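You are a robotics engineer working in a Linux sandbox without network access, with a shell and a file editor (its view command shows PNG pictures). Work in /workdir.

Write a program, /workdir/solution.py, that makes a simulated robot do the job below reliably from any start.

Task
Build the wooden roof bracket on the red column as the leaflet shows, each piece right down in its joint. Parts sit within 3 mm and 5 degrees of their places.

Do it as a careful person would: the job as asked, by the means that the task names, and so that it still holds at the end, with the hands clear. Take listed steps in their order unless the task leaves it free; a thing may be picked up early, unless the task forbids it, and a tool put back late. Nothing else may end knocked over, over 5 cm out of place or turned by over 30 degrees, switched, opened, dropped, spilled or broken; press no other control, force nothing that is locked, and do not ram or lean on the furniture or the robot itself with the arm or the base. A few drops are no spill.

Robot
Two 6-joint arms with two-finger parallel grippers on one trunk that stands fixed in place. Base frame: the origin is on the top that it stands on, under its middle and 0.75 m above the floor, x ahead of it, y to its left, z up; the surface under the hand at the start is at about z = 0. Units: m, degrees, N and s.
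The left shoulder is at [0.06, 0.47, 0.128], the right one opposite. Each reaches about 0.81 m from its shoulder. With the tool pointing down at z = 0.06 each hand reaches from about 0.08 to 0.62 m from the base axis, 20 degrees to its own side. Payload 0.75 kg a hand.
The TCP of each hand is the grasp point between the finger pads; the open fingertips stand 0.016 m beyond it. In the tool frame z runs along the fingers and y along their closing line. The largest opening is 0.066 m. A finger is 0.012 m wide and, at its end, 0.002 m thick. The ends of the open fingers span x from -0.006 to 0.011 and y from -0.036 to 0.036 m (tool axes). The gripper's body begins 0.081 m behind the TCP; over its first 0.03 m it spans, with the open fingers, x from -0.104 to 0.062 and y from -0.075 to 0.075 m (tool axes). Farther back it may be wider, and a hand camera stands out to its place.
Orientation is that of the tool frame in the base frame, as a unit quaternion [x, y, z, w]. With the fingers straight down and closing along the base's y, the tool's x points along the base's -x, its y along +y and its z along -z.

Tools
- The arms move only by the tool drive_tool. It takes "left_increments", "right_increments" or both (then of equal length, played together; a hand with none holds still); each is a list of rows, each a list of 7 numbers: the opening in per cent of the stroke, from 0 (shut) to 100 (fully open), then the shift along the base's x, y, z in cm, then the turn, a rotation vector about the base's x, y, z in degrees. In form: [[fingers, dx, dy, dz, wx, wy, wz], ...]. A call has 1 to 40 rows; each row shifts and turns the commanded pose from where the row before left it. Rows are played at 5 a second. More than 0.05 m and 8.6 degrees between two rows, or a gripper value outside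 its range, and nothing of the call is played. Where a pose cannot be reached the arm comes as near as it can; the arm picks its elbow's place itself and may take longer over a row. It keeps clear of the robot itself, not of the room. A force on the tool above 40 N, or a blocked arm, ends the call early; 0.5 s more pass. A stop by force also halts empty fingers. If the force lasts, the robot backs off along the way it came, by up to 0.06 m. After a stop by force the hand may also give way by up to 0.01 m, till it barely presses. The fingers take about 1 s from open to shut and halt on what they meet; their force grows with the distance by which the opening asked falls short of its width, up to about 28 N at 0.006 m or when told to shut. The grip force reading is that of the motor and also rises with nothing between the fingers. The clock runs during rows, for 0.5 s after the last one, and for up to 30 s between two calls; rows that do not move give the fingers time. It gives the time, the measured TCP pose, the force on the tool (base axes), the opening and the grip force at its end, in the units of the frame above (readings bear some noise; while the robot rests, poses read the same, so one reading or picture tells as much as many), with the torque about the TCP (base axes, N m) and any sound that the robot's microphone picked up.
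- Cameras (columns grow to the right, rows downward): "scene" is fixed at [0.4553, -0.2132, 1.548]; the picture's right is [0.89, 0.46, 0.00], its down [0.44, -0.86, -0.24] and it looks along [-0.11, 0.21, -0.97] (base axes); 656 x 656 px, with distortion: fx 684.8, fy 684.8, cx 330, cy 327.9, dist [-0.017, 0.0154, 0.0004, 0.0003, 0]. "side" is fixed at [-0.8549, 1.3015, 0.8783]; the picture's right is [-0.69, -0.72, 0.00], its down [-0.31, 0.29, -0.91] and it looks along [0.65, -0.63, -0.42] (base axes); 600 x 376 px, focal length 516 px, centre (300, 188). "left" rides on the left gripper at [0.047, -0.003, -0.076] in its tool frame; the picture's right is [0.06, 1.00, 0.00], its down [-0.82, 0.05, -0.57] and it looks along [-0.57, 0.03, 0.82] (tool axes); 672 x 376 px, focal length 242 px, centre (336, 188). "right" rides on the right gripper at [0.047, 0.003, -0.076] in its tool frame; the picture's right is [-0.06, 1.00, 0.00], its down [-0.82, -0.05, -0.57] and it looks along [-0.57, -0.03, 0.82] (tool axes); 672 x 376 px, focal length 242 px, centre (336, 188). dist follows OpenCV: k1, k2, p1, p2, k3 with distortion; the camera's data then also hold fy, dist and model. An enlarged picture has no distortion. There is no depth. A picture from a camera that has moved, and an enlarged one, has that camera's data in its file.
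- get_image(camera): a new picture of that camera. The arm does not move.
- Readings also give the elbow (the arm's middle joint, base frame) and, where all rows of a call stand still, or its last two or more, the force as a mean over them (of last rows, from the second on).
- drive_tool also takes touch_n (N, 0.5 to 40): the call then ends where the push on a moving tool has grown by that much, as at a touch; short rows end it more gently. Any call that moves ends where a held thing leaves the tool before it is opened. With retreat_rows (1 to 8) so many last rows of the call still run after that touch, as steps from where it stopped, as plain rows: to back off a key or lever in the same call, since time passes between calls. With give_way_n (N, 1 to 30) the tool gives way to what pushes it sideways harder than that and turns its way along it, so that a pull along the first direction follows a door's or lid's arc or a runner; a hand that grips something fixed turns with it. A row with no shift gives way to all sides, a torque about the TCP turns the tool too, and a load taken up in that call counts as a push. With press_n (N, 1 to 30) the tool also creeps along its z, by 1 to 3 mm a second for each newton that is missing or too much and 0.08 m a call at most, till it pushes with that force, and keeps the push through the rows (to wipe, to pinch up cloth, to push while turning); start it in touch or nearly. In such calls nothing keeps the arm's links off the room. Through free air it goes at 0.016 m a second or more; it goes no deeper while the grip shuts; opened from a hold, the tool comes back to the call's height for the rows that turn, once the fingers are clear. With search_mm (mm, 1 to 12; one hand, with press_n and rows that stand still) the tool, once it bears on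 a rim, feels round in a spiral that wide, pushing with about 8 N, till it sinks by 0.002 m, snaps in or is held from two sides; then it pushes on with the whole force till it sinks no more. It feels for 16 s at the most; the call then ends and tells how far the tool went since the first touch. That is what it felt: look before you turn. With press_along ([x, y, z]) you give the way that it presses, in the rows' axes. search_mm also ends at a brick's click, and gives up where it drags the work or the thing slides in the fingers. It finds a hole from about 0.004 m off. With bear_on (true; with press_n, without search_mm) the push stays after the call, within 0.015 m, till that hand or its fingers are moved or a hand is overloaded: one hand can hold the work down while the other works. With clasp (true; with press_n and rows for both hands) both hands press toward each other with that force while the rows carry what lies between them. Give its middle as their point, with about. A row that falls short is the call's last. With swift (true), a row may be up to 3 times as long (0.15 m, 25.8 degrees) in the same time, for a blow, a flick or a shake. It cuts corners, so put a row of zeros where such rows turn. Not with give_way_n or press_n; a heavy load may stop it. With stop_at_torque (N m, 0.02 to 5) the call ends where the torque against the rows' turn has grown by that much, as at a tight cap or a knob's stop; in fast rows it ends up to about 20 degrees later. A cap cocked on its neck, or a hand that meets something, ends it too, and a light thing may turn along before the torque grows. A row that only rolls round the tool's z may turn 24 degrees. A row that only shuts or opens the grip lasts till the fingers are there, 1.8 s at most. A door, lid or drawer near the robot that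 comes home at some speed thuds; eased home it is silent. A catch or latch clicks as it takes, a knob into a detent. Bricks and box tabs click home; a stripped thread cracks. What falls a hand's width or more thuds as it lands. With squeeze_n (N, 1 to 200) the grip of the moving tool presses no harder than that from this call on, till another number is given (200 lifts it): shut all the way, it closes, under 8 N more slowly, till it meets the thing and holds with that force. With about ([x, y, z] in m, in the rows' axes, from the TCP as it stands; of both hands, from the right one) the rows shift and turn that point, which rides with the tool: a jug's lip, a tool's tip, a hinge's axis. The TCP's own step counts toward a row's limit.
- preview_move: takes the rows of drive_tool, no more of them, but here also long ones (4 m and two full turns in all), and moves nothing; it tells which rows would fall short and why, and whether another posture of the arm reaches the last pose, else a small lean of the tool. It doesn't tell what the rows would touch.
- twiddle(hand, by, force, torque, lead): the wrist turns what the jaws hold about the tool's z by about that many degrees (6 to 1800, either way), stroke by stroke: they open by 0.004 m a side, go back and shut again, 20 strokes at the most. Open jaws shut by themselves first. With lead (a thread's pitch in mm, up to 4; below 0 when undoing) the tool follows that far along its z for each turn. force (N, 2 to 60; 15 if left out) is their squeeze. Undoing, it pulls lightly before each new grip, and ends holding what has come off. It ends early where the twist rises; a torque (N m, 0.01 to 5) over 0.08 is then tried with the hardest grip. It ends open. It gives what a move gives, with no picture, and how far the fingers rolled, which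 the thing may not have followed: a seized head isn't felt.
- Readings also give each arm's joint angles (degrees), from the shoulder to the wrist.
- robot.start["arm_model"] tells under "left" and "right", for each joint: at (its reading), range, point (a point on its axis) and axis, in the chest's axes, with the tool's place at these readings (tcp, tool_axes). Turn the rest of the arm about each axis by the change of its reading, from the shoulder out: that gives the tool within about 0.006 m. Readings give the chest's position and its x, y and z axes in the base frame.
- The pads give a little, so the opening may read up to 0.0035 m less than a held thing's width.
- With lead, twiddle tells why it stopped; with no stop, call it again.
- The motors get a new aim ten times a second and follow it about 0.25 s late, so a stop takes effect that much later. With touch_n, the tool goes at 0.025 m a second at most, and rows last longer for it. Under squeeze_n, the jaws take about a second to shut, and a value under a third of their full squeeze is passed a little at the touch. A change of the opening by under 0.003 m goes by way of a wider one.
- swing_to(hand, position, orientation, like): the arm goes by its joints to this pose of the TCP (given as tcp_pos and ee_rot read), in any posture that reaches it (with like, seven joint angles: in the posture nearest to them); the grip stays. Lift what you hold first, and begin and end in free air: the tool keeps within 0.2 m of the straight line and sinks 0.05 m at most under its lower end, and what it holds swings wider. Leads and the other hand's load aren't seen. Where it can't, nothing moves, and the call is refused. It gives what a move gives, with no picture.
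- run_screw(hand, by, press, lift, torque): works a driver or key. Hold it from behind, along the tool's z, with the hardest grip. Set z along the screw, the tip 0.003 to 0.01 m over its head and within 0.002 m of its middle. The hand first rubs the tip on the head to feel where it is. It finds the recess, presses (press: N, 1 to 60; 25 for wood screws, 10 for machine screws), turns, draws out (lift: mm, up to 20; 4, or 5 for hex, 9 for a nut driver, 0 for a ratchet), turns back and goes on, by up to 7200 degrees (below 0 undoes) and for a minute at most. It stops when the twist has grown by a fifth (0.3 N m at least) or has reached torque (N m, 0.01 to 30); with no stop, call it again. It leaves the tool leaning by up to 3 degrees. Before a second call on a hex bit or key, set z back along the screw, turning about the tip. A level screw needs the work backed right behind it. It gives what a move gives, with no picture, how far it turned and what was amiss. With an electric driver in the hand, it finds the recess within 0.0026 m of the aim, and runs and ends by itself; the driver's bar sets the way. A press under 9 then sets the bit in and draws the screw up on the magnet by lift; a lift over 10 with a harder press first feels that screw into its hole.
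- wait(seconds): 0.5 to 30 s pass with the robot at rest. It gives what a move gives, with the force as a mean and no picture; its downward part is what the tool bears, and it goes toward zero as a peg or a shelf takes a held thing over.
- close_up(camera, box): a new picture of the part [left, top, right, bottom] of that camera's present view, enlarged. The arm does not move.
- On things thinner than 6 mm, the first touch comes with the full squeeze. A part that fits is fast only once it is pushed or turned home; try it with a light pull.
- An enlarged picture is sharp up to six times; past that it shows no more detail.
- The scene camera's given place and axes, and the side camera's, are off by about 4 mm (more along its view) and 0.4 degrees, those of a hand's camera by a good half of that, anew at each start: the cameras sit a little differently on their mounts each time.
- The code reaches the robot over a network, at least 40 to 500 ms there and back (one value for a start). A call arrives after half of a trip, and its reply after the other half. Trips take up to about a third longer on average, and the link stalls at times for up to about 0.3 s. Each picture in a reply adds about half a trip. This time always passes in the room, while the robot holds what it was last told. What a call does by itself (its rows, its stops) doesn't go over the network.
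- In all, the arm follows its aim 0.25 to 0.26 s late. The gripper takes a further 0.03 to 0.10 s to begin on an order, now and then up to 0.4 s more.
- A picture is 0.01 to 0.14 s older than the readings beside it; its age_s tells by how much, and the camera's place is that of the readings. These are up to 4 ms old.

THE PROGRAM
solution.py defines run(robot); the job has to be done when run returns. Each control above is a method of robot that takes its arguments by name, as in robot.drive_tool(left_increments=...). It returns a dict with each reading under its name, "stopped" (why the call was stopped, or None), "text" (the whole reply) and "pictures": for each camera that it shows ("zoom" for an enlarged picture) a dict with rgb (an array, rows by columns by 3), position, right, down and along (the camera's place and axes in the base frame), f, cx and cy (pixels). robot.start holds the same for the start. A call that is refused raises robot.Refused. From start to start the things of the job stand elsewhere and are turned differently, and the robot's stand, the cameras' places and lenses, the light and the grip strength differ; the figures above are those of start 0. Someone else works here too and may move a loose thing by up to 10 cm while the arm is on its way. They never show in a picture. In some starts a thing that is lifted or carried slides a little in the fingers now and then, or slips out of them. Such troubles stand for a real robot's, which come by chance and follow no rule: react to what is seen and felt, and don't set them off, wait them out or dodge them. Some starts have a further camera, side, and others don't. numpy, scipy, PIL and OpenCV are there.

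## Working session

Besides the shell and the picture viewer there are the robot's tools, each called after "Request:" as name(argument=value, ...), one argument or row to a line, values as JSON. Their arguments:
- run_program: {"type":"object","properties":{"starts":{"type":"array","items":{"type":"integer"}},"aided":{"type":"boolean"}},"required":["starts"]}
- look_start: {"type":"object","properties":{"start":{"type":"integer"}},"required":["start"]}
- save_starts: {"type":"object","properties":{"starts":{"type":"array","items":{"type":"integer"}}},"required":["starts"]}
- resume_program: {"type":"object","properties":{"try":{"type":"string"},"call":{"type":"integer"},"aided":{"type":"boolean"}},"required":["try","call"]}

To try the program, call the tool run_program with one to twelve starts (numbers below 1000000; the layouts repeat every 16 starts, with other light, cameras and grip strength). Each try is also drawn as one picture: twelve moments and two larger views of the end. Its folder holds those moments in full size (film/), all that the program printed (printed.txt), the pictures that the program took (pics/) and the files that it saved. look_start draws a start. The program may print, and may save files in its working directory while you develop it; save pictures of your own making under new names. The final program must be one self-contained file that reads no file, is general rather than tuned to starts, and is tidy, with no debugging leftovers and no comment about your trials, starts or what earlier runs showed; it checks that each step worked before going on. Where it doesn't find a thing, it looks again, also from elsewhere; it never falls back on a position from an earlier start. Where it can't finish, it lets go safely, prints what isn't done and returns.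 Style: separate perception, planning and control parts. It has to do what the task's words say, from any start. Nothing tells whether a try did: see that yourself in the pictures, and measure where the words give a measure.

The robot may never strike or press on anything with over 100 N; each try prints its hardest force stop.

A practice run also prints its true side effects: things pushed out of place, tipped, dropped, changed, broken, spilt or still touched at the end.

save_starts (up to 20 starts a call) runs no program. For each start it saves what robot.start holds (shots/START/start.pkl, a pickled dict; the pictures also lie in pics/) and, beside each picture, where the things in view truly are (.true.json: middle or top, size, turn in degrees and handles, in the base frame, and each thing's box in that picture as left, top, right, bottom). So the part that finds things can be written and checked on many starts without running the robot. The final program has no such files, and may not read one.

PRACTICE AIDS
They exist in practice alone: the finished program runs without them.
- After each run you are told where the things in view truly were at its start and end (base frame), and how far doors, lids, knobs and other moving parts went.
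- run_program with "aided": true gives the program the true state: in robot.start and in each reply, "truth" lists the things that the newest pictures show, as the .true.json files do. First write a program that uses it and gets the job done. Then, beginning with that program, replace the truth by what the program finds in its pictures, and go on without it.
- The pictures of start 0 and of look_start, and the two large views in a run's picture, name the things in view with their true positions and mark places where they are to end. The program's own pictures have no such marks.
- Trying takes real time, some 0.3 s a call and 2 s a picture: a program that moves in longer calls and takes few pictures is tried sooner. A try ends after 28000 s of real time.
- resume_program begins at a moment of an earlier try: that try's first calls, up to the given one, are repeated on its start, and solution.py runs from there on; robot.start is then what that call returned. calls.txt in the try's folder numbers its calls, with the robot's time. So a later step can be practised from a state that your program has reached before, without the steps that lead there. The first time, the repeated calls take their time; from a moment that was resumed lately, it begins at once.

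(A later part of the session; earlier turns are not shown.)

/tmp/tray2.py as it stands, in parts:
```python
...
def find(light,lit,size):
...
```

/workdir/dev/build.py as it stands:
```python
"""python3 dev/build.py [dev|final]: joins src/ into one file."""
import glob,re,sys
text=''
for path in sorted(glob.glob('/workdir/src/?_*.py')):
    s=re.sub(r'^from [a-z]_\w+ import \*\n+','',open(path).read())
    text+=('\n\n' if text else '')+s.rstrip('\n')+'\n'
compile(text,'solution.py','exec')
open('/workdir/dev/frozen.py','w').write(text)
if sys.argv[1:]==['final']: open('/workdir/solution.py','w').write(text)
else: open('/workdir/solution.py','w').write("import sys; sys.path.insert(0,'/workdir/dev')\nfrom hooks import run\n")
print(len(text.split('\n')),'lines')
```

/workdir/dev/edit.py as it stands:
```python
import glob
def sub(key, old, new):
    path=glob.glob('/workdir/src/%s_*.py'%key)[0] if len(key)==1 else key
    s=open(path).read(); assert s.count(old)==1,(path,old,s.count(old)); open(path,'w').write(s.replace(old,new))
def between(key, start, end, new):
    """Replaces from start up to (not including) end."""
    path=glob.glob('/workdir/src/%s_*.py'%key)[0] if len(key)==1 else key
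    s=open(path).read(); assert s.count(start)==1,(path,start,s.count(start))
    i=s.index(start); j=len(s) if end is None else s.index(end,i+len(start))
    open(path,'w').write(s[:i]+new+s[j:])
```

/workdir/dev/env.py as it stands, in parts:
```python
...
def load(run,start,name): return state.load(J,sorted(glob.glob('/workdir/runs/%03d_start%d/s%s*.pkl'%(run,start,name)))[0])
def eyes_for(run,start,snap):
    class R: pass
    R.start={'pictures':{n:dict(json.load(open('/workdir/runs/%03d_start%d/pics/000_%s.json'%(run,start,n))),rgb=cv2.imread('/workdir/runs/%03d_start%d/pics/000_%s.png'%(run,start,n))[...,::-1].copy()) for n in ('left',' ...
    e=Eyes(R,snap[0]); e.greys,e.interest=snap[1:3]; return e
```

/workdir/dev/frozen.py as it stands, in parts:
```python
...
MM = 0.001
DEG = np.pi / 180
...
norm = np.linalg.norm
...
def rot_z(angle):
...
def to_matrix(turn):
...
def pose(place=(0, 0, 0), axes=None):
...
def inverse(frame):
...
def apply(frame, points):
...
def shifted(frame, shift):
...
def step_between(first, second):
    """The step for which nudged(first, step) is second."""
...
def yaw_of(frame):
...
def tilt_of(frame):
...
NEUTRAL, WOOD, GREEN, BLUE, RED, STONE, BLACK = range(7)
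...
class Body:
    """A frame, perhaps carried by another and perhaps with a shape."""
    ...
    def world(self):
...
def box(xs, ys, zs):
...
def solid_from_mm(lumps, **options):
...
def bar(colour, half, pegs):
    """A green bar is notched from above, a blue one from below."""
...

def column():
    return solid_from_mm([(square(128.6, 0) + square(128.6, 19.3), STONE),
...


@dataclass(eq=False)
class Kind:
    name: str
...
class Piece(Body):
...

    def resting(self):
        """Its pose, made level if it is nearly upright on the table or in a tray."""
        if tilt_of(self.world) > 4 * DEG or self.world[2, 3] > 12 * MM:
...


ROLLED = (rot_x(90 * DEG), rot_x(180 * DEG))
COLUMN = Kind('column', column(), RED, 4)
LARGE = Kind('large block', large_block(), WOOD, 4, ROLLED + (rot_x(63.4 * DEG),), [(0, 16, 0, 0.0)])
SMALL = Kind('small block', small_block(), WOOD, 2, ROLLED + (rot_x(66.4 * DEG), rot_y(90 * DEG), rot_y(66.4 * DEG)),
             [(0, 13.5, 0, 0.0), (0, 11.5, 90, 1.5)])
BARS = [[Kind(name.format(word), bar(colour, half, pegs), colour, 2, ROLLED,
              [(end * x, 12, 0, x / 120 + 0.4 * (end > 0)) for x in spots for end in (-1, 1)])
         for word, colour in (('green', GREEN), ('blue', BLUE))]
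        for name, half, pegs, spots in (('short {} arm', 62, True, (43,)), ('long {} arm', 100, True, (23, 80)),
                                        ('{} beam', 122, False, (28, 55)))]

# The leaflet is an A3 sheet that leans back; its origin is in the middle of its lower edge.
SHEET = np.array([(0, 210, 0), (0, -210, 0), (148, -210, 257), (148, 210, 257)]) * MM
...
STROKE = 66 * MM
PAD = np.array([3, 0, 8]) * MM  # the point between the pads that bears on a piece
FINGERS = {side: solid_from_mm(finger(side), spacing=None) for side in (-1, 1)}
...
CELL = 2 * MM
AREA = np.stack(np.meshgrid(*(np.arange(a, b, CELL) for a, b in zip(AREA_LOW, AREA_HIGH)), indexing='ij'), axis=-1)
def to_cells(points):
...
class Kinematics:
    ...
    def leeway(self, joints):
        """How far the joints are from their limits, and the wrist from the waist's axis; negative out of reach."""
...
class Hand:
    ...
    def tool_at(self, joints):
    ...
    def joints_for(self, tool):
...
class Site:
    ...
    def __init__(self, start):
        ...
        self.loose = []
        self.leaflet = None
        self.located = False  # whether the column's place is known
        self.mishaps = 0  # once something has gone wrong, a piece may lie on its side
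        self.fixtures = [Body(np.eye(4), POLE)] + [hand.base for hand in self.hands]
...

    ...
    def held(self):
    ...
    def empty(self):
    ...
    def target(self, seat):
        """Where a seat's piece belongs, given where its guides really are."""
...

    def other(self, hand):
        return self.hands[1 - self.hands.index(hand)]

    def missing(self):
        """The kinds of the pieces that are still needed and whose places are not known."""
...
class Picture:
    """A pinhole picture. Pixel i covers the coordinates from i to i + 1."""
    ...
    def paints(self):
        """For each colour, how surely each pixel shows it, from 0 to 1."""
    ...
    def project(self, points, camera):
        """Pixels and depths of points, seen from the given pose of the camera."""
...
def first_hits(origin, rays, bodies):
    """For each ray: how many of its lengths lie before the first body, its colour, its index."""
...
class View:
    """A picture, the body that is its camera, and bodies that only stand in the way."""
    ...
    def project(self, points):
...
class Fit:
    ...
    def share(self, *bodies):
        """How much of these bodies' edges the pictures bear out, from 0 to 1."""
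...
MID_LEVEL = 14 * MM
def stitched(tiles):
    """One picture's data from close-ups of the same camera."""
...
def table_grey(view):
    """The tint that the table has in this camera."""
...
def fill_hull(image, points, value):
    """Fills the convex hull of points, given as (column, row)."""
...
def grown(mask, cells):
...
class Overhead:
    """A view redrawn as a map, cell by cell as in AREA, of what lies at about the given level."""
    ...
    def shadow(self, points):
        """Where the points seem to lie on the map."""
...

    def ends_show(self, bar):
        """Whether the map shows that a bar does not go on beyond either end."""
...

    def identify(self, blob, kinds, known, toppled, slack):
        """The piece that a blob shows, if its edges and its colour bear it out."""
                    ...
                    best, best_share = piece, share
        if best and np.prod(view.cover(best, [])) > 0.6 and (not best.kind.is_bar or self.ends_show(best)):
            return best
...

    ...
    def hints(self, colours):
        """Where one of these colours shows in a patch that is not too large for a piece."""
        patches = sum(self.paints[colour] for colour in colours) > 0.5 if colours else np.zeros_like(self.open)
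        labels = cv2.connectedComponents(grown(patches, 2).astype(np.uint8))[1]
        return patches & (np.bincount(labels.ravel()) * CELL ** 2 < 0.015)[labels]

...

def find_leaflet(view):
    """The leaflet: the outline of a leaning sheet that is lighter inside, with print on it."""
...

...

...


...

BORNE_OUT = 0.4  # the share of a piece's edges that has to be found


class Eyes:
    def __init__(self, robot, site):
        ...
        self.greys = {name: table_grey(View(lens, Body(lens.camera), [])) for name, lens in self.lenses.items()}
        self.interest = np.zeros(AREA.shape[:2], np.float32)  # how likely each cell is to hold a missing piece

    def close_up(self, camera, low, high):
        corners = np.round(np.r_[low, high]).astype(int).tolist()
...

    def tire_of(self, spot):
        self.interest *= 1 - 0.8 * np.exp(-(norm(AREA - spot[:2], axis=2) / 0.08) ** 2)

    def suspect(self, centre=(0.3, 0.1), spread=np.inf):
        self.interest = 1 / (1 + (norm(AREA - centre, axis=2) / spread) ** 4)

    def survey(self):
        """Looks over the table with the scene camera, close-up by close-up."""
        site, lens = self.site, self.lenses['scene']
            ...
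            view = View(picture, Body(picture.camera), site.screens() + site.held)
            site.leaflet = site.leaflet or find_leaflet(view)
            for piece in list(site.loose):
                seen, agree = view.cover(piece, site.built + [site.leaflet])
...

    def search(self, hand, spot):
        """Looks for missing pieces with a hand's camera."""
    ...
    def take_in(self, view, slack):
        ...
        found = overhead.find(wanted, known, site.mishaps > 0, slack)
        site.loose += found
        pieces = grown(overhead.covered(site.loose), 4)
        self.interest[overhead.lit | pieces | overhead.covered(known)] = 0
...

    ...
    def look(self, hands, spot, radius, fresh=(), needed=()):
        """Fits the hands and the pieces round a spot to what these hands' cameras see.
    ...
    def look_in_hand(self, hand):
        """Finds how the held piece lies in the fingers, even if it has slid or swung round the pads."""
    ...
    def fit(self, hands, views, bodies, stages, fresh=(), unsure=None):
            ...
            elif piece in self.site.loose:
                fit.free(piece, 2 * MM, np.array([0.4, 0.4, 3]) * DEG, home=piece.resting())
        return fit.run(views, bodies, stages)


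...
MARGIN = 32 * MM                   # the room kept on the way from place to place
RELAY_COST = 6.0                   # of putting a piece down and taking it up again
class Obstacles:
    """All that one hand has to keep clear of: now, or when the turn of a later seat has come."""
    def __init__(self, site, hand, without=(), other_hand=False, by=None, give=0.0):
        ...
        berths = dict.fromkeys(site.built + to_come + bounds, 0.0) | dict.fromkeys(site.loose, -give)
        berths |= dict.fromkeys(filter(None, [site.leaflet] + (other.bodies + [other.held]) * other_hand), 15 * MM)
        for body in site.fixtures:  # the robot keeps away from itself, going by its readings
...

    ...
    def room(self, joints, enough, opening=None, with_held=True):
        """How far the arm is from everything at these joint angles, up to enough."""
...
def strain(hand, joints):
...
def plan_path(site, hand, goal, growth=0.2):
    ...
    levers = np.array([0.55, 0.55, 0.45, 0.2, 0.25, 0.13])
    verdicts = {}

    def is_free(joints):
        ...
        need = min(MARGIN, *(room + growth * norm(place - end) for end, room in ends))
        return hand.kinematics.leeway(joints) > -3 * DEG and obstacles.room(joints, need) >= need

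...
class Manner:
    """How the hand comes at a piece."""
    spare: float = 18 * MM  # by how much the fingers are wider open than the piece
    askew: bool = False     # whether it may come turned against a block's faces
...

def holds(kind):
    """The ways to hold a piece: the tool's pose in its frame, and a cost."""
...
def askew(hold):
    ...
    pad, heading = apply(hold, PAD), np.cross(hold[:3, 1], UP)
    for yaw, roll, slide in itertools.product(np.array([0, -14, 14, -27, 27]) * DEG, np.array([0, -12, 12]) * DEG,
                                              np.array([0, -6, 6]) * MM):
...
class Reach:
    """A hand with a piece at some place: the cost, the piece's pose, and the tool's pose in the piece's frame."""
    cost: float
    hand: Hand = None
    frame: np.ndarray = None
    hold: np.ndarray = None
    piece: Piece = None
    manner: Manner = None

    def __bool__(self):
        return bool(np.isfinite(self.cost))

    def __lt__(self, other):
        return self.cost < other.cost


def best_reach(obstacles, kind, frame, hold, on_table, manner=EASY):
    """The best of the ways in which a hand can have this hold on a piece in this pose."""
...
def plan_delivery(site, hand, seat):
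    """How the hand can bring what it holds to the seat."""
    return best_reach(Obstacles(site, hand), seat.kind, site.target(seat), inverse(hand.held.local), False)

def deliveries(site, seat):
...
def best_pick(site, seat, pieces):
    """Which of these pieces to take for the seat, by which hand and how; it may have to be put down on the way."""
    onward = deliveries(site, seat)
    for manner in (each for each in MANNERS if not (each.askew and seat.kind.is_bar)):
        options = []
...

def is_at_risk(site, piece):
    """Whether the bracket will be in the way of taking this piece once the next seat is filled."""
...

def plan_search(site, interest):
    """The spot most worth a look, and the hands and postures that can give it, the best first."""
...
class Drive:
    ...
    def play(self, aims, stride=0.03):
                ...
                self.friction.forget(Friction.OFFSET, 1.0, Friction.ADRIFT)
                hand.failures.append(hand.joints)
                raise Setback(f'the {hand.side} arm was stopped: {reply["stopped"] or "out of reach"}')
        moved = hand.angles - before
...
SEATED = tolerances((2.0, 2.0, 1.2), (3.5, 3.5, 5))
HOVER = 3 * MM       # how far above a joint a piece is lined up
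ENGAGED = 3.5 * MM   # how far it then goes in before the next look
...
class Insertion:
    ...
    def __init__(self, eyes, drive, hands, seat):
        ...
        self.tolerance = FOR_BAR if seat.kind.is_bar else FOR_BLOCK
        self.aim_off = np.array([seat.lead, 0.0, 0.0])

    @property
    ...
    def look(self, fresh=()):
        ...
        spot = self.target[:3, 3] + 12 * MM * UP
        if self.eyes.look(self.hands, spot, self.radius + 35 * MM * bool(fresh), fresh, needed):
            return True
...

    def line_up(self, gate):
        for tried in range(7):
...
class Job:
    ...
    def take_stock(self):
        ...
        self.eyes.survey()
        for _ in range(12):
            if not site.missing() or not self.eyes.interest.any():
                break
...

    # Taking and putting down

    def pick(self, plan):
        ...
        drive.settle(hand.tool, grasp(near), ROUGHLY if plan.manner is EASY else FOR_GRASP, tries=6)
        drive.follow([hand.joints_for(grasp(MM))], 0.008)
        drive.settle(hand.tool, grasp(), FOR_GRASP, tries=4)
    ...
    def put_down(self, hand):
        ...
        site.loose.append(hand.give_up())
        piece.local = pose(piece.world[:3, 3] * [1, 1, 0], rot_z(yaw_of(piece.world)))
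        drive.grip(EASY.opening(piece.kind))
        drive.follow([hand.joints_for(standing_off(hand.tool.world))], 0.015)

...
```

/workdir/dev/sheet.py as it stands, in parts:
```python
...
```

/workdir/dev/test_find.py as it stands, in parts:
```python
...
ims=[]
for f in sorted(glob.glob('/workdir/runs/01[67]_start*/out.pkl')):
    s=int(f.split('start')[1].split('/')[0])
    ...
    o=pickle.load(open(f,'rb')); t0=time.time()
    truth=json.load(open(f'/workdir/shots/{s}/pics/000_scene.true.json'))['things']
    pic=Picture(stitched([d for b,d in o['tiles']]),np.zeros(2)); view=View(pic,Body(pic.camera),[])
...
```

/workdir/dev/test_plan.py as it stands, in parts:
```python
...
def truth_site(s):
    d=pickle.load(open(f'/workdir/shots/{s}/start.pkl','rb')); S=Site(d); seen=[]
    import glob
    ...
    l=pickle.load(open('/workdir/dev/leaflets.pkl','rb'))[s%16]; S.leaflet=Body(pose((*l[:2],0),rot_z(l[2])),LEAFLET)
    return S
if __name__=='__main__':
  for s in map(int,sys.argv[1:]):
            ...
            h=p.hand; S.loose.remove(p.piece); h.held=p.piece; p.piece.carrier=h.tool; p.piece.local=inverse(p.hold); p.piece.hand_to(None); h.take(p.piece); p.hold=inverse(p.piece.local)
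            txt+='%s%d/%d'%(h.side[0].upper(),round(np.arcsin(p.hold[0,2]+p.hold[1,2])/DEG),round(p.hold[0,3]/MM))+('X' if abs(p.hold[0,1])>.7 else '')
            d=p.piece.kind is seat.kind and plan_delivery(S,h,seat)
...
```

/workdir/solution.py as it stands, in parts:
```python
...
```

View /tmp/a.png

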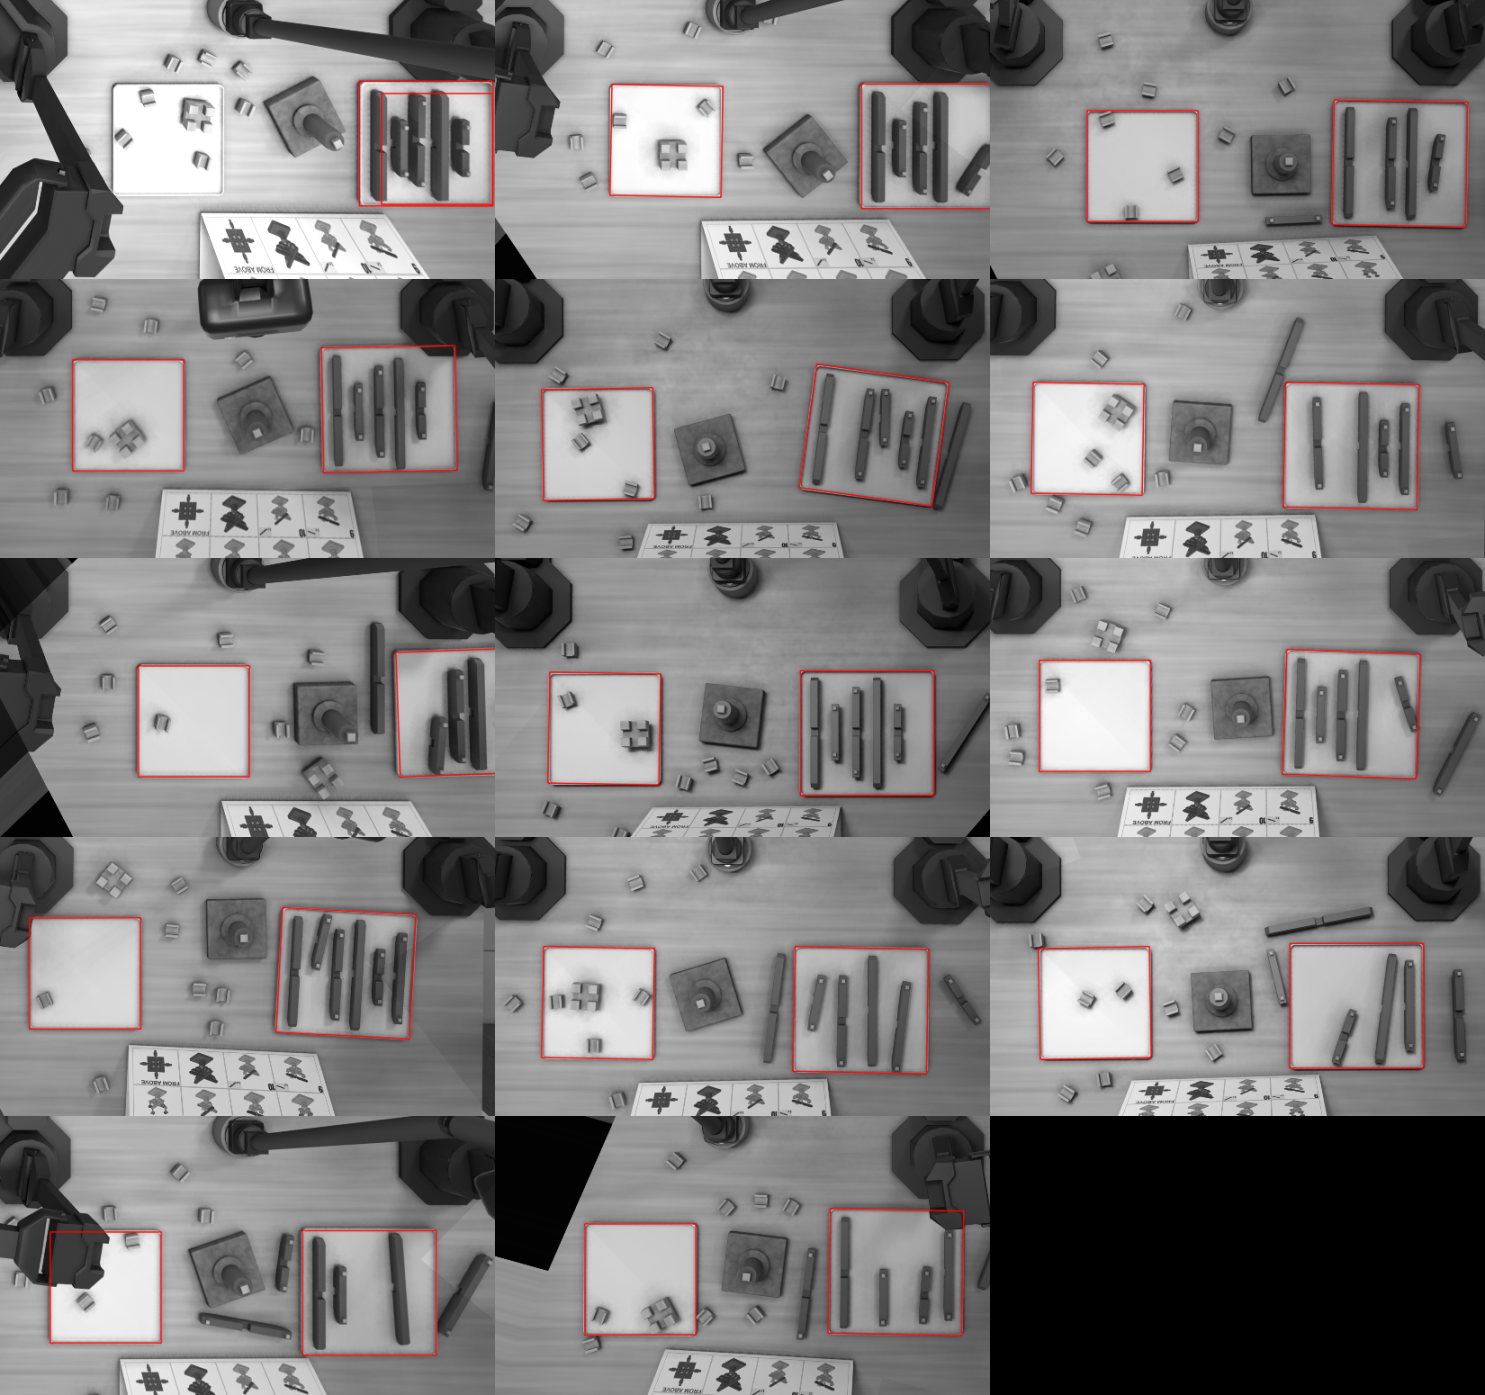

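```bash
cd /workdir; cat > /tmp/e1.py <<'E'
import sys; sys.path.insert(0,'/workdir/dev')
from edit import *
# parts
between('b','''
    def resting(self):''','''

ROLLED =''','')
sub('b','''[(0, 13.5, 0, 0.0), (0, 11.5, 90, 1.5)])''','''[(0, 13.5, 0, 0.0), (0, 17, 0, 0.8), (0, 20.5, 0, 2.5), (0, 11.5, 90, 1.5)])''')
sub('b','''def column():''','''def tray_rim(length, width):
    x, y = length / 2, width / 2
    walls = [((i * x, i * (x - 3.5)), (-y, y)) for i in (-1, 1)] + [((-x, x), (j * y, j * (y - 3.5))) for j in (-1, 1)]
    return solid_from_mm([(box(xs, ys, (0, 12)), NEUTRAL) for xs, ys in walls], spacing=None)


def column():''')
sub('b','''# The leaflet is an A3''','''TRAYS = (tray_rim(280.5, 300.5), tray_rim(250, 250))
TRAY_FLOOR = 4 * MM

# The leaflet is an A3''')
# model
sub('c','''        self.leaflet = None
''','''        self.leaflet = None
        self.trays = []
''')
sub('c','''    def other(self, hand):''','''    def resting(self, piece):
        """A loose piece's pose, made level on the table or in a tray if it is nearly that."""
        if tilt_of(piece.world) > 4 * DEG or piece.world[2, 3] > 12 * MM:
            return piece.world
        inside = any(np.all(np.abs(apply(inverse(tray.world), piece.middle)) < [*tray.solid.high[:2], np.inf])
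                     for tray in self.trays)
        return pose(np.r_[piece.world[:2, 3], TRAY_FLOOR * inside], rot_z(yaw_of(piece.world)))

    def other(self, hand):''')
# finder
between('e','''    def ends_show(self, bar):''','''    def identify(''','''    def ends_agree(self, bar, kinds):
        """Whether a bar does not go on beyond its ends. They may be hidden if it is the longest of these kinds."""
        longest = max(kinds, key=lambda kind: kind.solid.radius)
        for end in (-1, 1):
            beyond = box(end * (bar.solid.high[0] + np.arange(6, 15, 2) * MM), (-3 * MM, 3 * MM), [11 * MM])
            cells = np.round(to_cells(self.shadow(apply(bar.world, beyond)))).astype(int)
            cells = tuple(np.clip(cells, 0, np.array(self.lit.shape) - 1).T)
            painted = self.paints[bar.kind.colour][cells] > 0.5
            if np.mean(painted if bar.kind is longest else painted | ~self.lit[cells]) > 0.5:
                return False
        return True

''')
sub('e','self.ends_show(best))','self.ends_agree(best, kinds))')
between('e','''        patches = sum(self.paints[colour] for colour in colours)''','''        labels = cv2.connectedComponents(grown(patches''','''        patches = sum((self.paints[colour] for colour in colours), np.zeros_like(self.light)) > 0.5
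        patches = cv2.morphologyEx(patches.astype(np.uint8), cv2.MORPH_OPEN, np.ones((3, 3), np.uint8)) > 0
''')
sub('e','''def find_leaflet(view):''','''def find_trays(view, known):
    """The trays: each has a rim that is lighter than what lies on either side of it."""
    overhead, trays = Overhead(view, known, TRAYS[0].high[2]), []
    light, usable = np.log(overhead.light + 5), overhead.lit.astype(np.uint8)
    for solid in TRAYS:
        sides, margin = [], int(solid.radius / CELL) + 1
        for axis, sign in itertools.product((0, 1), (-1, 1)):
            outside, inside = (np.roll(light, sign * cells, axis) for cells in (-3, 2))
            ridge = np.clip(light - outside, -0.05, 0.15) + np.clip(light - inside, -0.05, 0.1)
            line = np.roll(np.c_[np.full(20, sign), np.linspace(-0.9, 0.9, 20)], axis, 1) * (solid.high[:2] - 2 * MM)
            sides.append((np.pad(ridge * usable, margin), line))
        best_score, best = 0.1, None
        for yaw in np.arange(-25, 26) * DEG:
            scores = np.mean([sum(ridge[i:i + light.shape[0], j:j + light.shape[1]]
                                  for i, j in np.round(line @ rot_z(yaw)[:2, :2].T / CELL).astype(int) + margin)
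                              / len(line) for ridge, line in sides], axis=0)
            if scores.max() > best_score:
                place = AREA[np.unravel_index(scores.argmax(), scores.shape)]
                best_score, best = scores.max(), Body(pose((*place, 0), rot_z(yaw)), solid)
        if best:
            trays.append(best)
            fill_hull(usable, to_cells(apply(best.world, 1.03 * solid.corners))[:, ::-1], 0)
    return trays


def find_leaflet(view):''')
# eyes
sub('f','''  # how likely each cell is to hold a missing piece
''','''  # how likely each cell is to hold a missing piece
        self.searched = []  # the spots looked at since, each with the camera's place
''')
between('f','''    def tire_of(self, spot):''','''    def survey(self):''','''    def suspect(self, centre=(0.3, 0.1), spread=np.inf):
        self.interest = 1 / (1 + (norm(AREA - centre, axis=2) / spread) ** 4)
        self.searched = self.searched[-4:]

''')
sub('f','''            site.leaflet = site.leaflet or find_leaflet(view)
''','''            if not site.leaflet:
                site.leaflet = find_leaflet(view)
                site.trays = find_trays(view, [site.leaflet])
''')
sub('f','''        site.loose += found
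''','''        for piece in found:
            piece.local = site.resting(piece)
        site.loose += found
''')
sub('f','home=piece.resting())','home=self.site.resting(piece))')
# planner
sub('g','''        berths |= dict.fromkeys(filter(''','''        berths |= dict.fromkeys(site.trays, -min(give, 2 * MM))
        berths |= dict.fromkeys(filter(''')
sub('g','''    verdicts = {}
''','''    least_leeway, verdicts = min(-3 * DEG, hand.kinematics.leeway(start) - DEG), {}
''')
sub('g','''hand.kinematics.leeway(joints) > -3 * DEG and''','''hand.kinematics.leeway(joints) > least_leeway and''')
between('g','''    spare: float = 18''','''def holds(kind):''','''    cost: float
    spare: float         # by how much the fingers are wider open than the piece
    askew: bool = False  # whether it may come turned against a block's faces
    give: float = 0.0    # how far it may nudge the neighbours

    def opening(self, kind):
        return min(kind.width + self.spare, STROKE)


EASY = Manner(0.0, 18 * MM)
MANNERS = (EASY, Manner(2.0, 10 * MM), Manner(7.0, 18 * MM, True), Manner(12.0, 7 * MM, give=3 * MM),
           Manner(18.0, 14 * MM, True, 6 * MM), Manner(25.0, 6 * MM, give=8 * MM))


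''')
between('g','''    for yaw, roll, slide in itertools.product(''','''@dataclass
class Reach''','''    for yaw, roll, slide in itertools.product((0, -14, 14, -27, 27), (0, -12, 12), (0, -6, 6)):
        if abs(yaw) < 20 or not slide:
            turn = rot_z(yaw * DEG) @ to_matrix(roll * DEG * heading)
            yield (pose(pad + slide * MM * turn @ heading, turn) @ pose(-pad) @ hold,
                   0.07 * abs(yaw) + 0.2 * abs(roll) + 0.08 * abs(slide))


''')
sub('g','''    """How the hand can bring what it holds to the seat."""
    return best_reach(Obstacles(site, hand), seat.kind, site.target(seat), inverse(hand.held.local), False)''','''    """How the hand can bring what it holds to the seat. What is held by an edge would swing, and has to be taken anew."""
    hold = inverse(hand.held.local)
    if np.any(np.abs(apply(hold, PAD)[:2]) > seat.kind.solid.high[:2] - 5 * MM):
        return Reach(np.inf)
    return best_reach(Obstacles(site, hand), seat.kind, site.target(seat), hold, False)''')
between('g','''    onward = deliveries(site, seat)
    for manner in''','''def is_at_risk''','''    onward, options = deliveries(site, seat), []
    for manner, piece, hand in itertools.product(MANNERS, pieces, site.hands):
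        if manner.askew and seat.kind.is_bar:
            continue
        obstacles = Obstacles(site, hand, [piece], give=manner.give)
        can_wait = 8 * min(0.25, norm(piece.middle - site.column.middle))
        for delivery, (hold, cost) in zip((each for each in onward if each.hand is hand), holds(seat.kind)):
            direct = bool(delivery) and seat is site.empty[0]
            cost = manner.cost + can_wait + (delivery.cost if direct else RELAY_COST + cost + min(onward).cost)
            options += [(Reach(cost + extra, hand, None, approach, piece, manner), obstacles, hold, direct)
                        for approach, extra in (askew(hold) if manner.askew else [(hold, 0.0)])]
    best, relays = Reach(np.inf), 0
    for option, obstacles, hold, direct in sorted(options, key=lambda each: each[0]):
        if not option < best or relays > 20:
            break
        reach = best_reach(obstacles, seat.kind, option.piece.world, option.hold, True, option.manner)
        option.cost, option.frame = option.cost + reach.cost / 2, reach.frame
        if option < best:
            relays += not direct
            if direct or plan_relay(site, option.hand, option.piece, hold, seat):
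                best = option
    return best


''')
between('g','''def plan_search(site, interest):''',None,'''def plan_search(site, interest, searched):
    """The spot most worth a look, and the hands and postures that show most round it, the best first."""
    worth = interest.astype(np.float32)
    for spot, _ in searched:
        worth *= 1 - 0.75 * np.exp(-(norm(AREA - spot[:2], axis=2) / 0.09) ** 2)
    worth = cv2.GaussianBlur(worth, (0, 0), 0.03 / CELL)
    spot = np.r_[AREA[np.unravel_index(worth.argmax(), worth.shape)], 0.0]
    weights = (interest * (norm(AREA - spot[:2], axis=2) < 0.14))[::4, ::4]
    points = np.c_[AREA[::4, ::4][weights > 0], np.full(np.sum(weights > 0), MID_LEVEL / 2)]
    weights = weights[weights > 0] / max(weights.sum(), 1e-9)
    options = []
    for hand in site.hands:
        obstacles = Obstacles(site, hand)
        for joints, _, camera in viewpoints(hand, spot, np.array([50, 65, 80]) * DEG, (0.27, 0.36)):
            if obstacles.room(joints, MARGIN) >= MARGIN:
                tool = hand.tool_at(joints)
                fingers = [Body(tool @ pose((0, sign * STROKE / 2, 0)), solid) for sign, solid in FINGERS.items()]
                local = apply(inverse(tool @ hand.camera.local), points)
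                seen = np.all(np.abs(local[:, :2]) < local[:, 2:] * (1.3, 0.7), axis=1)
                seen &= first_hits(camera, points - camera, site.fixtures + site.built + [site.leaflet] + fingers)[0] > 1
                tried = sum(np.exp(-(norm(camera - place) / 0.1) ** 2) for _, place in searched)
                cost = 0.3 * strain(hand, joints) + 5 * norm((camera - spot)[:2]) - 6 * weights @ seen + 2 * tried
                options.append((cost, len(options), hand, joints, camera))
    return spot, [option[2:] for option in sorted(options)]
''')
# job
between('i','''        for _ in range(12):
            if not site.missing()''','''    # Taking and putting down''','''        for _ in range(16):
            if not site.missing() or self.eyes.interest.sum() * CELL ** 2 < (15 * MM) ** 2:
                break
            spot, options = plan_search(site, self.eyes.interest, self.eyes.searched)
            hand, joints, camera = options[0] if options else (None, None, spot)
            self.eyes.searched.append((spot, camera))
            if hand:
                self.drives[hand].opening = STROKE
                self.travel(hand, joints)
                self.eyes.search(hand, spot)

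''')
between('i','''        drive.follow([hand.joints_for(grasp(MM))], 0.008)''','''            hand.failures.append(hand.joints)
            raise Setback(f'the fingers do not''','''        drive.follow([hand.joints_for(grasp(MM))], 0.004)
        short = -step_between(grasp(), hand.tool.world)[2]
        goal = grasp(min(short, 21 * MM - apply(hold, PAD)[2]) if short > 4 * MM else 0.0)  # it may stand on a rim
        drive.settle(hand.tool, goal, FOR_GRASP, tries=4)
        if not drive.within(drive.misfit(hand.tool, goal, FOR_GRASP)[0], 2.5):
''')
sub('i','''        piece.local = pose(piece.world[:3, 3] * [1, 1, 0], rot_z(yaw_of(piece.world)))
''','''        piece.local = pose(piece.world[:3, 3] * [1, 1, 0], rot_z(yaw_of(piece.world)))
        piece.local = site.resting(piece)
''')
E
python3 /tmp/e1.py && python3 dev/build.py; grep -n "Manner(" src/*.py | head
```

```text
2230 lines
src/g_planner.py:161:EASY = Manner(0.0, 18 * MM)
src/g_planner.py:162:MANNERS = (EASY, Manner(2.0, 10 * MM), Manner(7.0, 18 * MM, True), Manner(12.0, 7 * MM, give=3 * MM),
src/g_planner.py:163:           Manner(18.0, 14 * MM, True, 6 * MM), Manner(25.0, 6 * MM, give=8 * MM))
```

```bash
cd /workdir; python3 - <<'E'
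import re,glob,numpy as np
for key in ('held','built','loose','inhand'):
    v=[float(x) for f in glob.glob('runs/02[79]_start*/log.txt') for l in open(f) if 'FAILED' not in l for x in re.findall(key+r' (\d\.\d\d)',l)]
    print(key,len(v),np.percentile(v,[0,1,2,5,10,25,50]))
E
grep -h "held 0.[456]" runs/02[79]_start*/log.txt | cut -c1-170 | head -30; sed -n 1,60p runs/029_start0/log.txt | cut -c1-200
```

```text
held 586 [0.41 0.79 0.79 0.8  0.81 0.83 0.88]
built 733 [0.    0.    0.    0.488 0.77  0.87  0.9  ]
loose 219 [0.45   0.6662 0.7572 0.81   0.84   0.89   0.92  ]
inhand 84 [0.76   0.7683 0.77   0.81   0.81   0.8575 0.91  ]
c563 v150 F r d[-14 11 -1] t[0 -2 0] held 0.41 built 0.93 ERR [0.9 13.7 35.2 -3.4 1.4 0.9] L[-0.6 -0.4 -0.3]
c3 travel left off [-1.6 -2.1 5.2]
c4 travel right off [-0. 0.5 3.8]
c13 v1 FOUND 15 missing {} tilted []
c13 PICK right large block [600.6 -259.5 17.7] cost 4.4 tool z [28.6 0. -49.6] manner 0 t 11
c14 travel right off [0.2 -1.2 0.6]
c15 v2 F r d[4 6 4] t[0 -2 0] loose 0.92
c17 v3 loose 0.92
c18 settle 1 True [0.2 0.2 -0.2 0. 0. -0.1]
c20 settle 1 True [-0.2 0.3 0.2 -0.1 0.1 -0. ]
c23 v4 inhand 0.92 pad [1. 0.1 16.4] axis z [29.3 -0.1 -49.2] w 55.0
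c23 FIT right 1 large block [344.4 125.1 85. ] cost 1.4
c24 travel right off [0.3 -0.7 -2.9]
c25 v5 F r d[1 10 3] t[0 -2 0] held 0.98 built 0.89 ERR [4.8 1. 40.1 -1.8 -3. 0.6]
c30 v6 F held 0.94 l d[5 12 -1] t[-1 1 2] built 0.89 ERR [-1.2 -2.1 18.8 -0.8 -0.3 0.4]
c33 settle 3 True [-0. -0. 0.2 -0.3 0.1 -0.1]
c35 v7 held 0.94 built 0.80 ERR [0.6 -0.7 11.6 0.2 -0.2 -0.1]
c39 sink 4 False 2.5
c41 v8 held 0.94 built 0.75 ERR [0.7 -0.5 8.2 0.6 0. -0.1]
c44 v9 held 0.91 built 0.72 ERR [1.5 -1.9 18.6 -0.5 -0.8 0.2]
c47 settle 3 True [0. -0.8 -0.1 -0.2 -0.3 -0.2]
c49 v10 held 0.95 built 0.78 ERR [0.8 -0.5 12.7 -0. -0.1 0.5]
c53 sink 4 False 3.3
c55 v11 held 0.93 built 0.72 ERR [0.9 -0.9 8.6 0.6 0.2 0.1]
c58 v12 held 0.91 built 0.73 ERR [0.4 -1.3 18.8 -0.7 -0.7 -0.1]
c62 settle 4 True [0.4 0.3 0.5 0.2 -0.2 -0.1]
c64 v13 held 0.92 built 0.83 ERR [0.9 -0.6 11.5 -0.7 0.3 0.2]
c70 settle 6 True [-0.1 0.7 -0.2 0.6 -0.2 -0. ]
c72 v14 held 0.95 built 0.70 ERR [0.7 -1.5 12.5 -0.8 0. 0.2]
c81 settle 9 True [0.3 -0.9 -0.4 0.2 -0.3 -0.2]
c83 v15 held 0.94 built 0.75 ERR [0.8 -0.3 12.8 -0.3 -0.3 0.1]
c86 sink 3 True 1.0
c88 v16 held 0.94 built 0.77 ERR [0.2 -0.2 6.6 0.2 0.2 -0.1]
c89 sink 1 True -0.0
c93 v17 built 0.93 SEAT [-0.7 -0.6 -0.1 0.3 -0.2 -0.1] 0.96 each 122/155 726/750 L[0.3 -0.2 -0.1]
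c93 PICK left short green arm [340.2 469.7 15.7] cost 3.6 tool z [ 9.9 0. -56.4] manner 0 t 97
c94 travel left off [0.4 -0.6 0.8]
c95 v18 F l d[4 8 0] t[1 1 2] loose 0.91
c97 v19 loose 0.92
c101 v20 inhand 0.93 pad [44.2 0.1 11.3] axis z [-9.5 0.4 -56.5] w 14.8
c101 FIT left 2 short green arm [345.1 124.4 105.9] cost 0.8
c102 travel right off [-0.4 -1.5 1.3]
c103 travel left off [0.3 -1.4 -2.2]
c104 v21 F l d[4 9 1] t[1 -1 3] held 0.91 built 0.95 ERR [-1.7 0.6 48.9 -2.2 4. -1.2] L[0.2 0.4 0.2]
c108 v22 F held 0.88 r d[-2 11 -2] t[-1 2 -1] built 0.91 ERR [-1.5 -0.2 24.2 -0.5 1.3 -0.2] L[0.1 0.1 0.3]
c110 settle 2 True [-0.2 0.2 -0.8 -0.3 -0. -0.4]
c112 v23 held 0.87 built 0.90 ERR [0.3 0.4 16.6 0.1 0.3 0.2] L[0.2 0.3 0.4]
c113 sink 1 True 0.7
c115 v24 held 0.84 built 0.87 ERR [0.5 0.9 8.9 -0.3 -0.4 0. ] L[0.6 0. 0.7]
c116 sink 1 True 0.3
c117 settle 1 True [-0.6 0.7 0.4 -0.4 0.7 -0. ]
c119 v25 held 0.82 built 0.85 ERR [0.7 -0.1 2.4 0.6 -0.8 0.4] L[0.4 -0.1 -0.2]
c119 sink 0 True 0.9
c123 v26 built 0.92 SEAT [0.9 0.2 0.1 0.4 0.2 -0.4] 0.89 each 177/191 348/365 434/483 L[-0.2 -0.1 -0.4]
c123 PICK left short blue arm [467.2 153.8 12.1] cost 2.9 tool z [ 9.9 0. -56.4] manner 0 t 138
c124 travel left off [0.8 2.2 -0.5]
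c125 v27 F l d[5 10 4] t[1 0 3] loose 0.88 built 0.51 L[0.4 0.4 -1.4]
c127 v28 loose 0.89 built 0.52 L[0. 0. -0.]
c131 v29 inhand 0.92 pad [41.9 0. 10.9] axis z [-10. -0.5 -56.4] w 15.0
c131 FIT left 3 short blue arm [344.4 125.1 106. ] cost 1.0
c132 travel right off [-0.5 -1.4 1.4]
```

```bash
cd /workdir; cat > /tmp/e2.py <<'E'
import sys; sys.path.insert(0,'/workdir/dev')
from edit import *
sub('f','''BORNE_OUT = 0.4  # the share of a piece's edges that has to be found
''','''BORNE_OUT = 0.4  # the share of a piece's edges that has to be found
CLEARLY = 0.65   # the share that leaves no doubt about its pose
''')
sub('i','''        self.aim_off = np.array([seat.lead, 0.0, 0.0])
''','''        self.aim_off, self.hold = np.array([seat.lead, 0.0, 0.0]), self.piece.local
''')
between('i','''        if self.eyes.look(self.hands, spot, self.radius + 35''','''    def line_up''','''        fit = self.eyes.look(self.hands, spot, self.radius + 35 * MM * bool(fresh), fresh, needed)
        if not fit or fit.share(self.piece) < CLEARLY:
            self.eyes.look_in_hand(self.hand)
            fit = self.eyes.look(self.hands, spot, self.radius + 60 * MM, self.hands, needed)
        if np.any(np.abs(step_between(self.hold, self.piece.local)) > SAME_HOLD):
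            raise Setback(f'the {self.piece.kind.name} has shifted in the fingers')
        return bool(fit)

''')
sub('i','''HOVER = 3 * MM ''','''SAME_HOLD = tolerances((9, 9, 9), (10, 10, 10))
HOVER = 3 * MM ''')
E
python3 /tmp/e2.py; python3 dev/build.py; cat > dev/mk_trays.py <<'E'
from env import *
out={}
srcs={}
for f in sorted(glob.glob('/workdir/runs/01[67]_start*/out.pkl')):
    s=int(f.split('start')[1].split('/')[0]); srcs[s]=stitched([d for b,d in pickle.load(open(f,'rb'))['tiles']])
for s in (14,15,31):
    srcs[s]=pickle.load(open(f'/workdir/shots/{s}/start.pkl','rb'))['pictures']['scene']
ims=[]
for s,d in srcs.items():
    pic=Picture(d); view=View(pic,Body(pic.camera),[]); pic.grey=table_grey(view); leaf=find_leaflet(view); t=time.time()
    trays=find_trays(view,[leaf]); t=time.time()-t
    truth=np.array([t['centre'] for t in json.load(open(f'/workdir/shots/{s}/pics/000_scene.true.json'))['things']])
    found=Overhead(view,[leaf]).find(Counter({SMALL:8,LARGE:1,**{k:1 for k in sum(BARS,[])}}),[leaf])
    P=np.array([p.middle for p in found]); D=np.array([min(truth-p,key=norm) for p in P]); ok=norm(D,axis=1)<.03
    im=pic.rgb.copy()
    res=[]
    for tr in trays:
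        for l in tr.solid.lumps: cv2.polylines(im,[cv2.convexHull(view.project(apply(tr.world,l)).astype(np.int32))],True,(255,0,0),2)
        w=1/(.1+norm(P-tr.world[:3,3],axis=1))**3*ok; off=np.average(D,axis=0,weights=w)*[1,1,0]
        res.append((TRAYS.index(tr.solid),shifted(tr.world,off)))
    print(s,len(found),'%.1f'%t,[(i,F[:2,3]*1000) for i,F in res]); 
    if len(res)==2: out[s%16]=res
    ims.append(cv2.resize(im,(300,300),interpolation=cv2.INTER_AREA))
pickle.dump(out,open('/workdir/dev/trays.pkl','wb')); print(sorted(out)); sheet(ims,6,'/tmp/a.png')
E
cd dev; python3 mk_trays.py
```

```text
2235 lines
23 13 2.4 [(0, array([300.1, 437.3])), (1, array([ 290.6, -153.3]))]
24 14 2.1 [(0, array([302.9, 441.5])), (1, array([ 293.1, -139.8]))]
0 15 2.4 [(0, array([338.7, 381. ])), (1, array([ 344.5, -189.6]))]
1 15 2.8 [(0, array([277.8, 338.7])), (1, array([ 293.1, -240.3]))]
10 15 3.6 [(0, array([332.3, 332.5])), (1, array([ 343.6, -288.6]))]
2 15 3.5 [(0, array([352.8, 293.2])), (1, array([ 343.5, -290.4]))]
27 15 2.6 [(0, array([323. , 505.5])), (1, array([343.4, -90.6]))]
28 15 2.6 [(0, array([355.8, 296.2])), (1, array([ 345.1, -288.7]))]
29 15 3.5 [(0, array([338., 281.])), (1, array([ 344. , -289.2]))]
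3 14 2.6 [(0, array([290. , 239.9])), (1, array([ 294. , -340.4]))]
4 15 3.2 [(0, array([354.5, 293.9])), (1, array([ 343.6, -289. ]))]
5 15 3.3 [(0, array([354.4, 294. ])), (1, array([ 345.5, -289.3]))]
6 13 2.9 [(0, array([354.4, 292.6])), (1, array([ 344.2, -290.7]))]
9 14 2.7 [(0, array([324.1, 377.8])), (1, array([ 342.9, -188.4]))]
14 14 1.8 [(0, array([296.3, 278.5]))]
15 11 1.4 []
31 10 1.4 []
[0, 1, 2, 3, 4, 5, 6, 7, 8, 9, 10, 11, 12, 13]
```

```bash
cd /workdir/dev; ls ../runs/029_start14/*take* | head -3; cat > /tmp/t.py <<'E'
import sys; sys.path.insert(0,'/workdir/dev')
from env import *
f=sorted(glob.glob('/workdir/runs/029_start14/*take*'))[0]
snap=state.load(J,f); S=snap[0]; view=snap[4]
trays=find_trays(view,[S.leaflet])
truth=np.array([t['centre'] for t in json.load(open(f'/workdir/shots/14/pics/000_scene.true.json'))['things']])
found=Overhead(view,[S.leaflet]).find(Counter({SMALL:8,LARGE:1,**{k:1 for k in sum(BARS,[])}}),[S.leaflet])
P=np.array([p.middle for p in found]); D=np.array([min(truth-p,key=norm) for p in P]); ok=norm(D,axis=1)<.03
out=pickle.load(open('trays.pkl','rb')); res=[]
for tr in trays:
    w=1/(.1+norm(P-tr.world[:3,3],axis=1))**3*ok; off=np.average(D,axis=0,weights=w)*[1,1,0]
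    res.append((TRAYS.index(tr.solid),shifted(tr.world,off)))
print([(i,F[:2,3]*1000) for i,F in res]); out[14]=res; pickle.dump(out,open('trays.pkl','wb'))
E
python3 /tmp/t.py; cd ..; python3 - <<'E'
import sys; sys.path.insert(0,'/workdir/dev')
from edit import *
sub('/workdir/dev/test_plan.py',"    return S\n","    S.trays=[Body(F,TRAYS[i]) for i,F in pickle.load(open('/workdir/dev/trays.pkl','rb')).get(s%16,[])]\n    return S\n")
sub('/workdir/dev/test_plan.py',"txt+='%s%d/%d'%(","txt+='' if p.manner is EASY else 'm%d'%MANNERS.index(p.manner); z=apply(p.hold,PAD)[2]/MM; txt+='h%d'%z if z>16.5 else ''; txt+='%s%d/%d'%(")
E
nproc; for g in "0 1 2 3" "4 5 6 7" "8 9 10 11" "12 13 14 15"; do (OMP_NUM_THREADS=1 OPENBLAS_NUM_THREADS=1 python3 dev/test_plan.py $g > "/tmp/plan_${g// /_}.txt" 2>&1 &) ; done; sleep 240; cat /tmp/plan_*_*_*_*.txt
```

```text
../runs/029_start14/s0013_take.pkl
../runs/029_start14/s0536_take.pkl
../runs/029_start14/s0538_take.pkl
[(0, array([293.9, 291.7])), (1, array([ 294. , -288.8]))]
2
start 0 15 missing {}
   R30/-1(4.2) L10/-41(3.6) L10/-41(2.8) L0/3(2.6) L0/3(2.5) L30/-1(3.7) L30/-1(3.8) L0/-20(3.4) L10/-21(3.7) R20/0(3.6) R0/3>L10/2(3.1) R10/2>L10/2(3.4) R30/0X(6.9) L10/-26(2.7) L10/-26(3.4) 37s
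start 1 15 missing {}
   R10/2(3.5) L0/-40(3.7) L10/-41(3.7) L10/2(2.5) L30/-1(3.0) R20/0(3.8) R10/2(3.4) L10/-21(3.5) L10/-21(3.8) R0/3(3.3) R40/-3(4.4) R30/-1(5.1) R0/3(3.4) L20/-28(3.0) L10/-26(3.6) 24s
start 2 15 missing {}
   R0/3(2.8) L10/-41(3.9) L10/-41(4.0) R10/2(2.6) R10/2(3.4) R10/2(3.4) R0/3(3.2) L10/-21(3.9) L10/-78(4.3) R20/0(3.3) R20/0(3.8) h17R40/-3(5.5) R0/0X(5.4) L20/-28(3.6) L20/-28(4.1) 23s
start 3 15 missing {}
   R0/3(3.2) L10/-41(3.6) L0/-40(3.5) R0/3(2.4) R20/0(2.7) R10/2(2.7) R0/3(2.7) L0/-20(3.6) L10/-21(3.8) R10/2(3.1) L20/0(3.5) R-12/0X(6.1) m4R40/-9(24.5) L0/-25(2.8) L10/-26(3.6) 29s
start 12 15 missing {}
   R10/2(3.1) L10/-41(3.8) L10/-41(3.8) R10/2(2.5) L10/2(2.7) L20/0(3.1) R10/2(3.1) L10/-21(3.8) L10/-21(3.8) R0/3(3.1) R30/-1(4.0) R-24/6(4.5) R30/0X(6.3) L20/-28(3.3) L10/-26(3.6) 25s
start 13 15 missing {}
   R10/2(3.5) L10/-41(3.7) L10/-41(3.3) R10/2(2.5) R30/-1(3.5) L20/0(3.8) R10/2(3.5) L0/-20(3.4) L10/-21(3.8) R10/2(3.3) R40/-3(4.3) R40/-3(4.5) R-24/0X(6.7) L30/-56(3.4) L10/-26(3.5) 26s
start 14 15 missing {}
   R10/2(3.3) L0/-40(3.6) L10/-41(3.4) R10/2(2.5) R20/0(2.9) R20/0(3.3) R0/3(3.2) L0/-20(3.5) L10/-21(3.8) R0/3(3.2) L30/-1(3.7) R30/-1(3.8) m3R-12/0X(18.4) L10/-26(2.7) L10/-26(3.5) 29s
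start 15 15 missing {}
   L20/0(3.6) L0/-40(3.9) L10/-41(3.1) L0/3(2.6) L0/3(2.8) L10/2(3.0) R40/0X(6.8) L0/-20(3.5) L10/-21(3.5) R20/0(3.6) R0/3>L10/2(3.2) R40/0X(7.1) R40/0X(7.3) L10/-26(2.6) L10/-26(3.3) 27s
start 4 15 missing {}
   R0/3(3.2) L10/-41(3.9) L40/-46(5.5) R0/3(3.2) R10/2(3.4) R10/2(3.4) R0/3(3.1) L10/-21(3.9) L0/-20>R10/-21(3.4) R40/-3(3.4) R20/0(3.8) R-24/0X(6.3) R20/0X(5.9) L20/-28(3.3) L0/-25>R10/-26(3.3) 35s
start 5 15 missing {}
   R10/2(3.2) L10/-41(3.8) R10/2>L10/-41(3.1) R20/0(2.4) R20/0(3.4) R20/0(3.6) R0/3(3.3) L10/-21(3.8) L10/-21(4.0) R10/2(3.2) R30/-1(4.1) R30/-1(4.2) R-12/5(3.4) L10/-26(3.6) L10/-26(3.9) 28s
start 6 15 missing {}
   R0/3(3.2) L10/-41(3.0) L10/-41(4.1) R20/0(2.5) R10/2(3.4) R10/2(3.4) R0/3(3.2) L10/-21(3.1) L10/-21(4.2) R10/2(3.2) R30/-1(4.3) R40/-3(4.6) m1R40/0X(8.7) L10/-26(3.3) L40/-31(4.8) 25s
start 7 15 missing {}
   L10/2(3.2) L0/-40(3.5) L0/-40(3.6) L10/2(2.4) L0/3(2.5) L0/3(3.2) L20/0(3.6) L0/-20(3.3) L10/-21(3.6) L20/0(3.6) m1L30/-1(6.9) R0/3>L0/3(2.8) R40/-3(4.2) L0/-25(2.6) L0/-25(3.4) 24s
start 8 15 missing {}
   L20/0(3.8) L10/-41(3.6) L0/-40(3.3) L0/3(2.4) L0/3(3.2) L-12/5(3.7) R40/-3(4.3) L0/-20(3.4) L10/-21(3.7) L-24/0X(6.3) R0/3>L0/3(3.0) R0/3>L10/2(3.2) R30/-1(4.0) L0/-25(2.7) L0/-25(3.4) 33s
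start 9 15 missing {}
   h20R20/0>R20/0(3.5) L10/-41(3.6) L10/-41(3.6) L10/2(2.6) L10/2(2.4) L0/3(2.6) L-24/6(2.8) L0/-20(2.9) L10/-21(3.6) R10/2(3.0) L10/2(3.4) R30/0X(6.5) R10/0X(6.3) L0/-25(3.1) L10/-26(3.5) 32s
start 10 15 missing {}
   R0/3(3.3) L10/-41(3.9) L30/-44(5.4) R0/3(3.2) L10/2(3.2) R10/2(3.6) R10/2(3.3) L10/-21(3.9) R-12/0X>L0/-20>R10/-21(3.8) R0/3(3.1) R30/-1(4.0) R-24/6(4.4) h16R0/3(4.4) L20/-28(4.2) L0/-52>R10/-26(3.6) 36s
start 11 15 missing {}
   L0/3(2.2) L10/-41(3.6) L0/-40(3.7) L-12/5(2.3) L20/0(2.6) L10/2(3.2) L40/0X(7.2) L0/-20(3.4) L10/-21(3.5) R40/-3(4.2) R0/3>L0/3(3.1) R0/3>L10/2(3.2) R40/-3>L0/3(3.1) L20/-28(2.6) L10/-26(3.2) 21s
```

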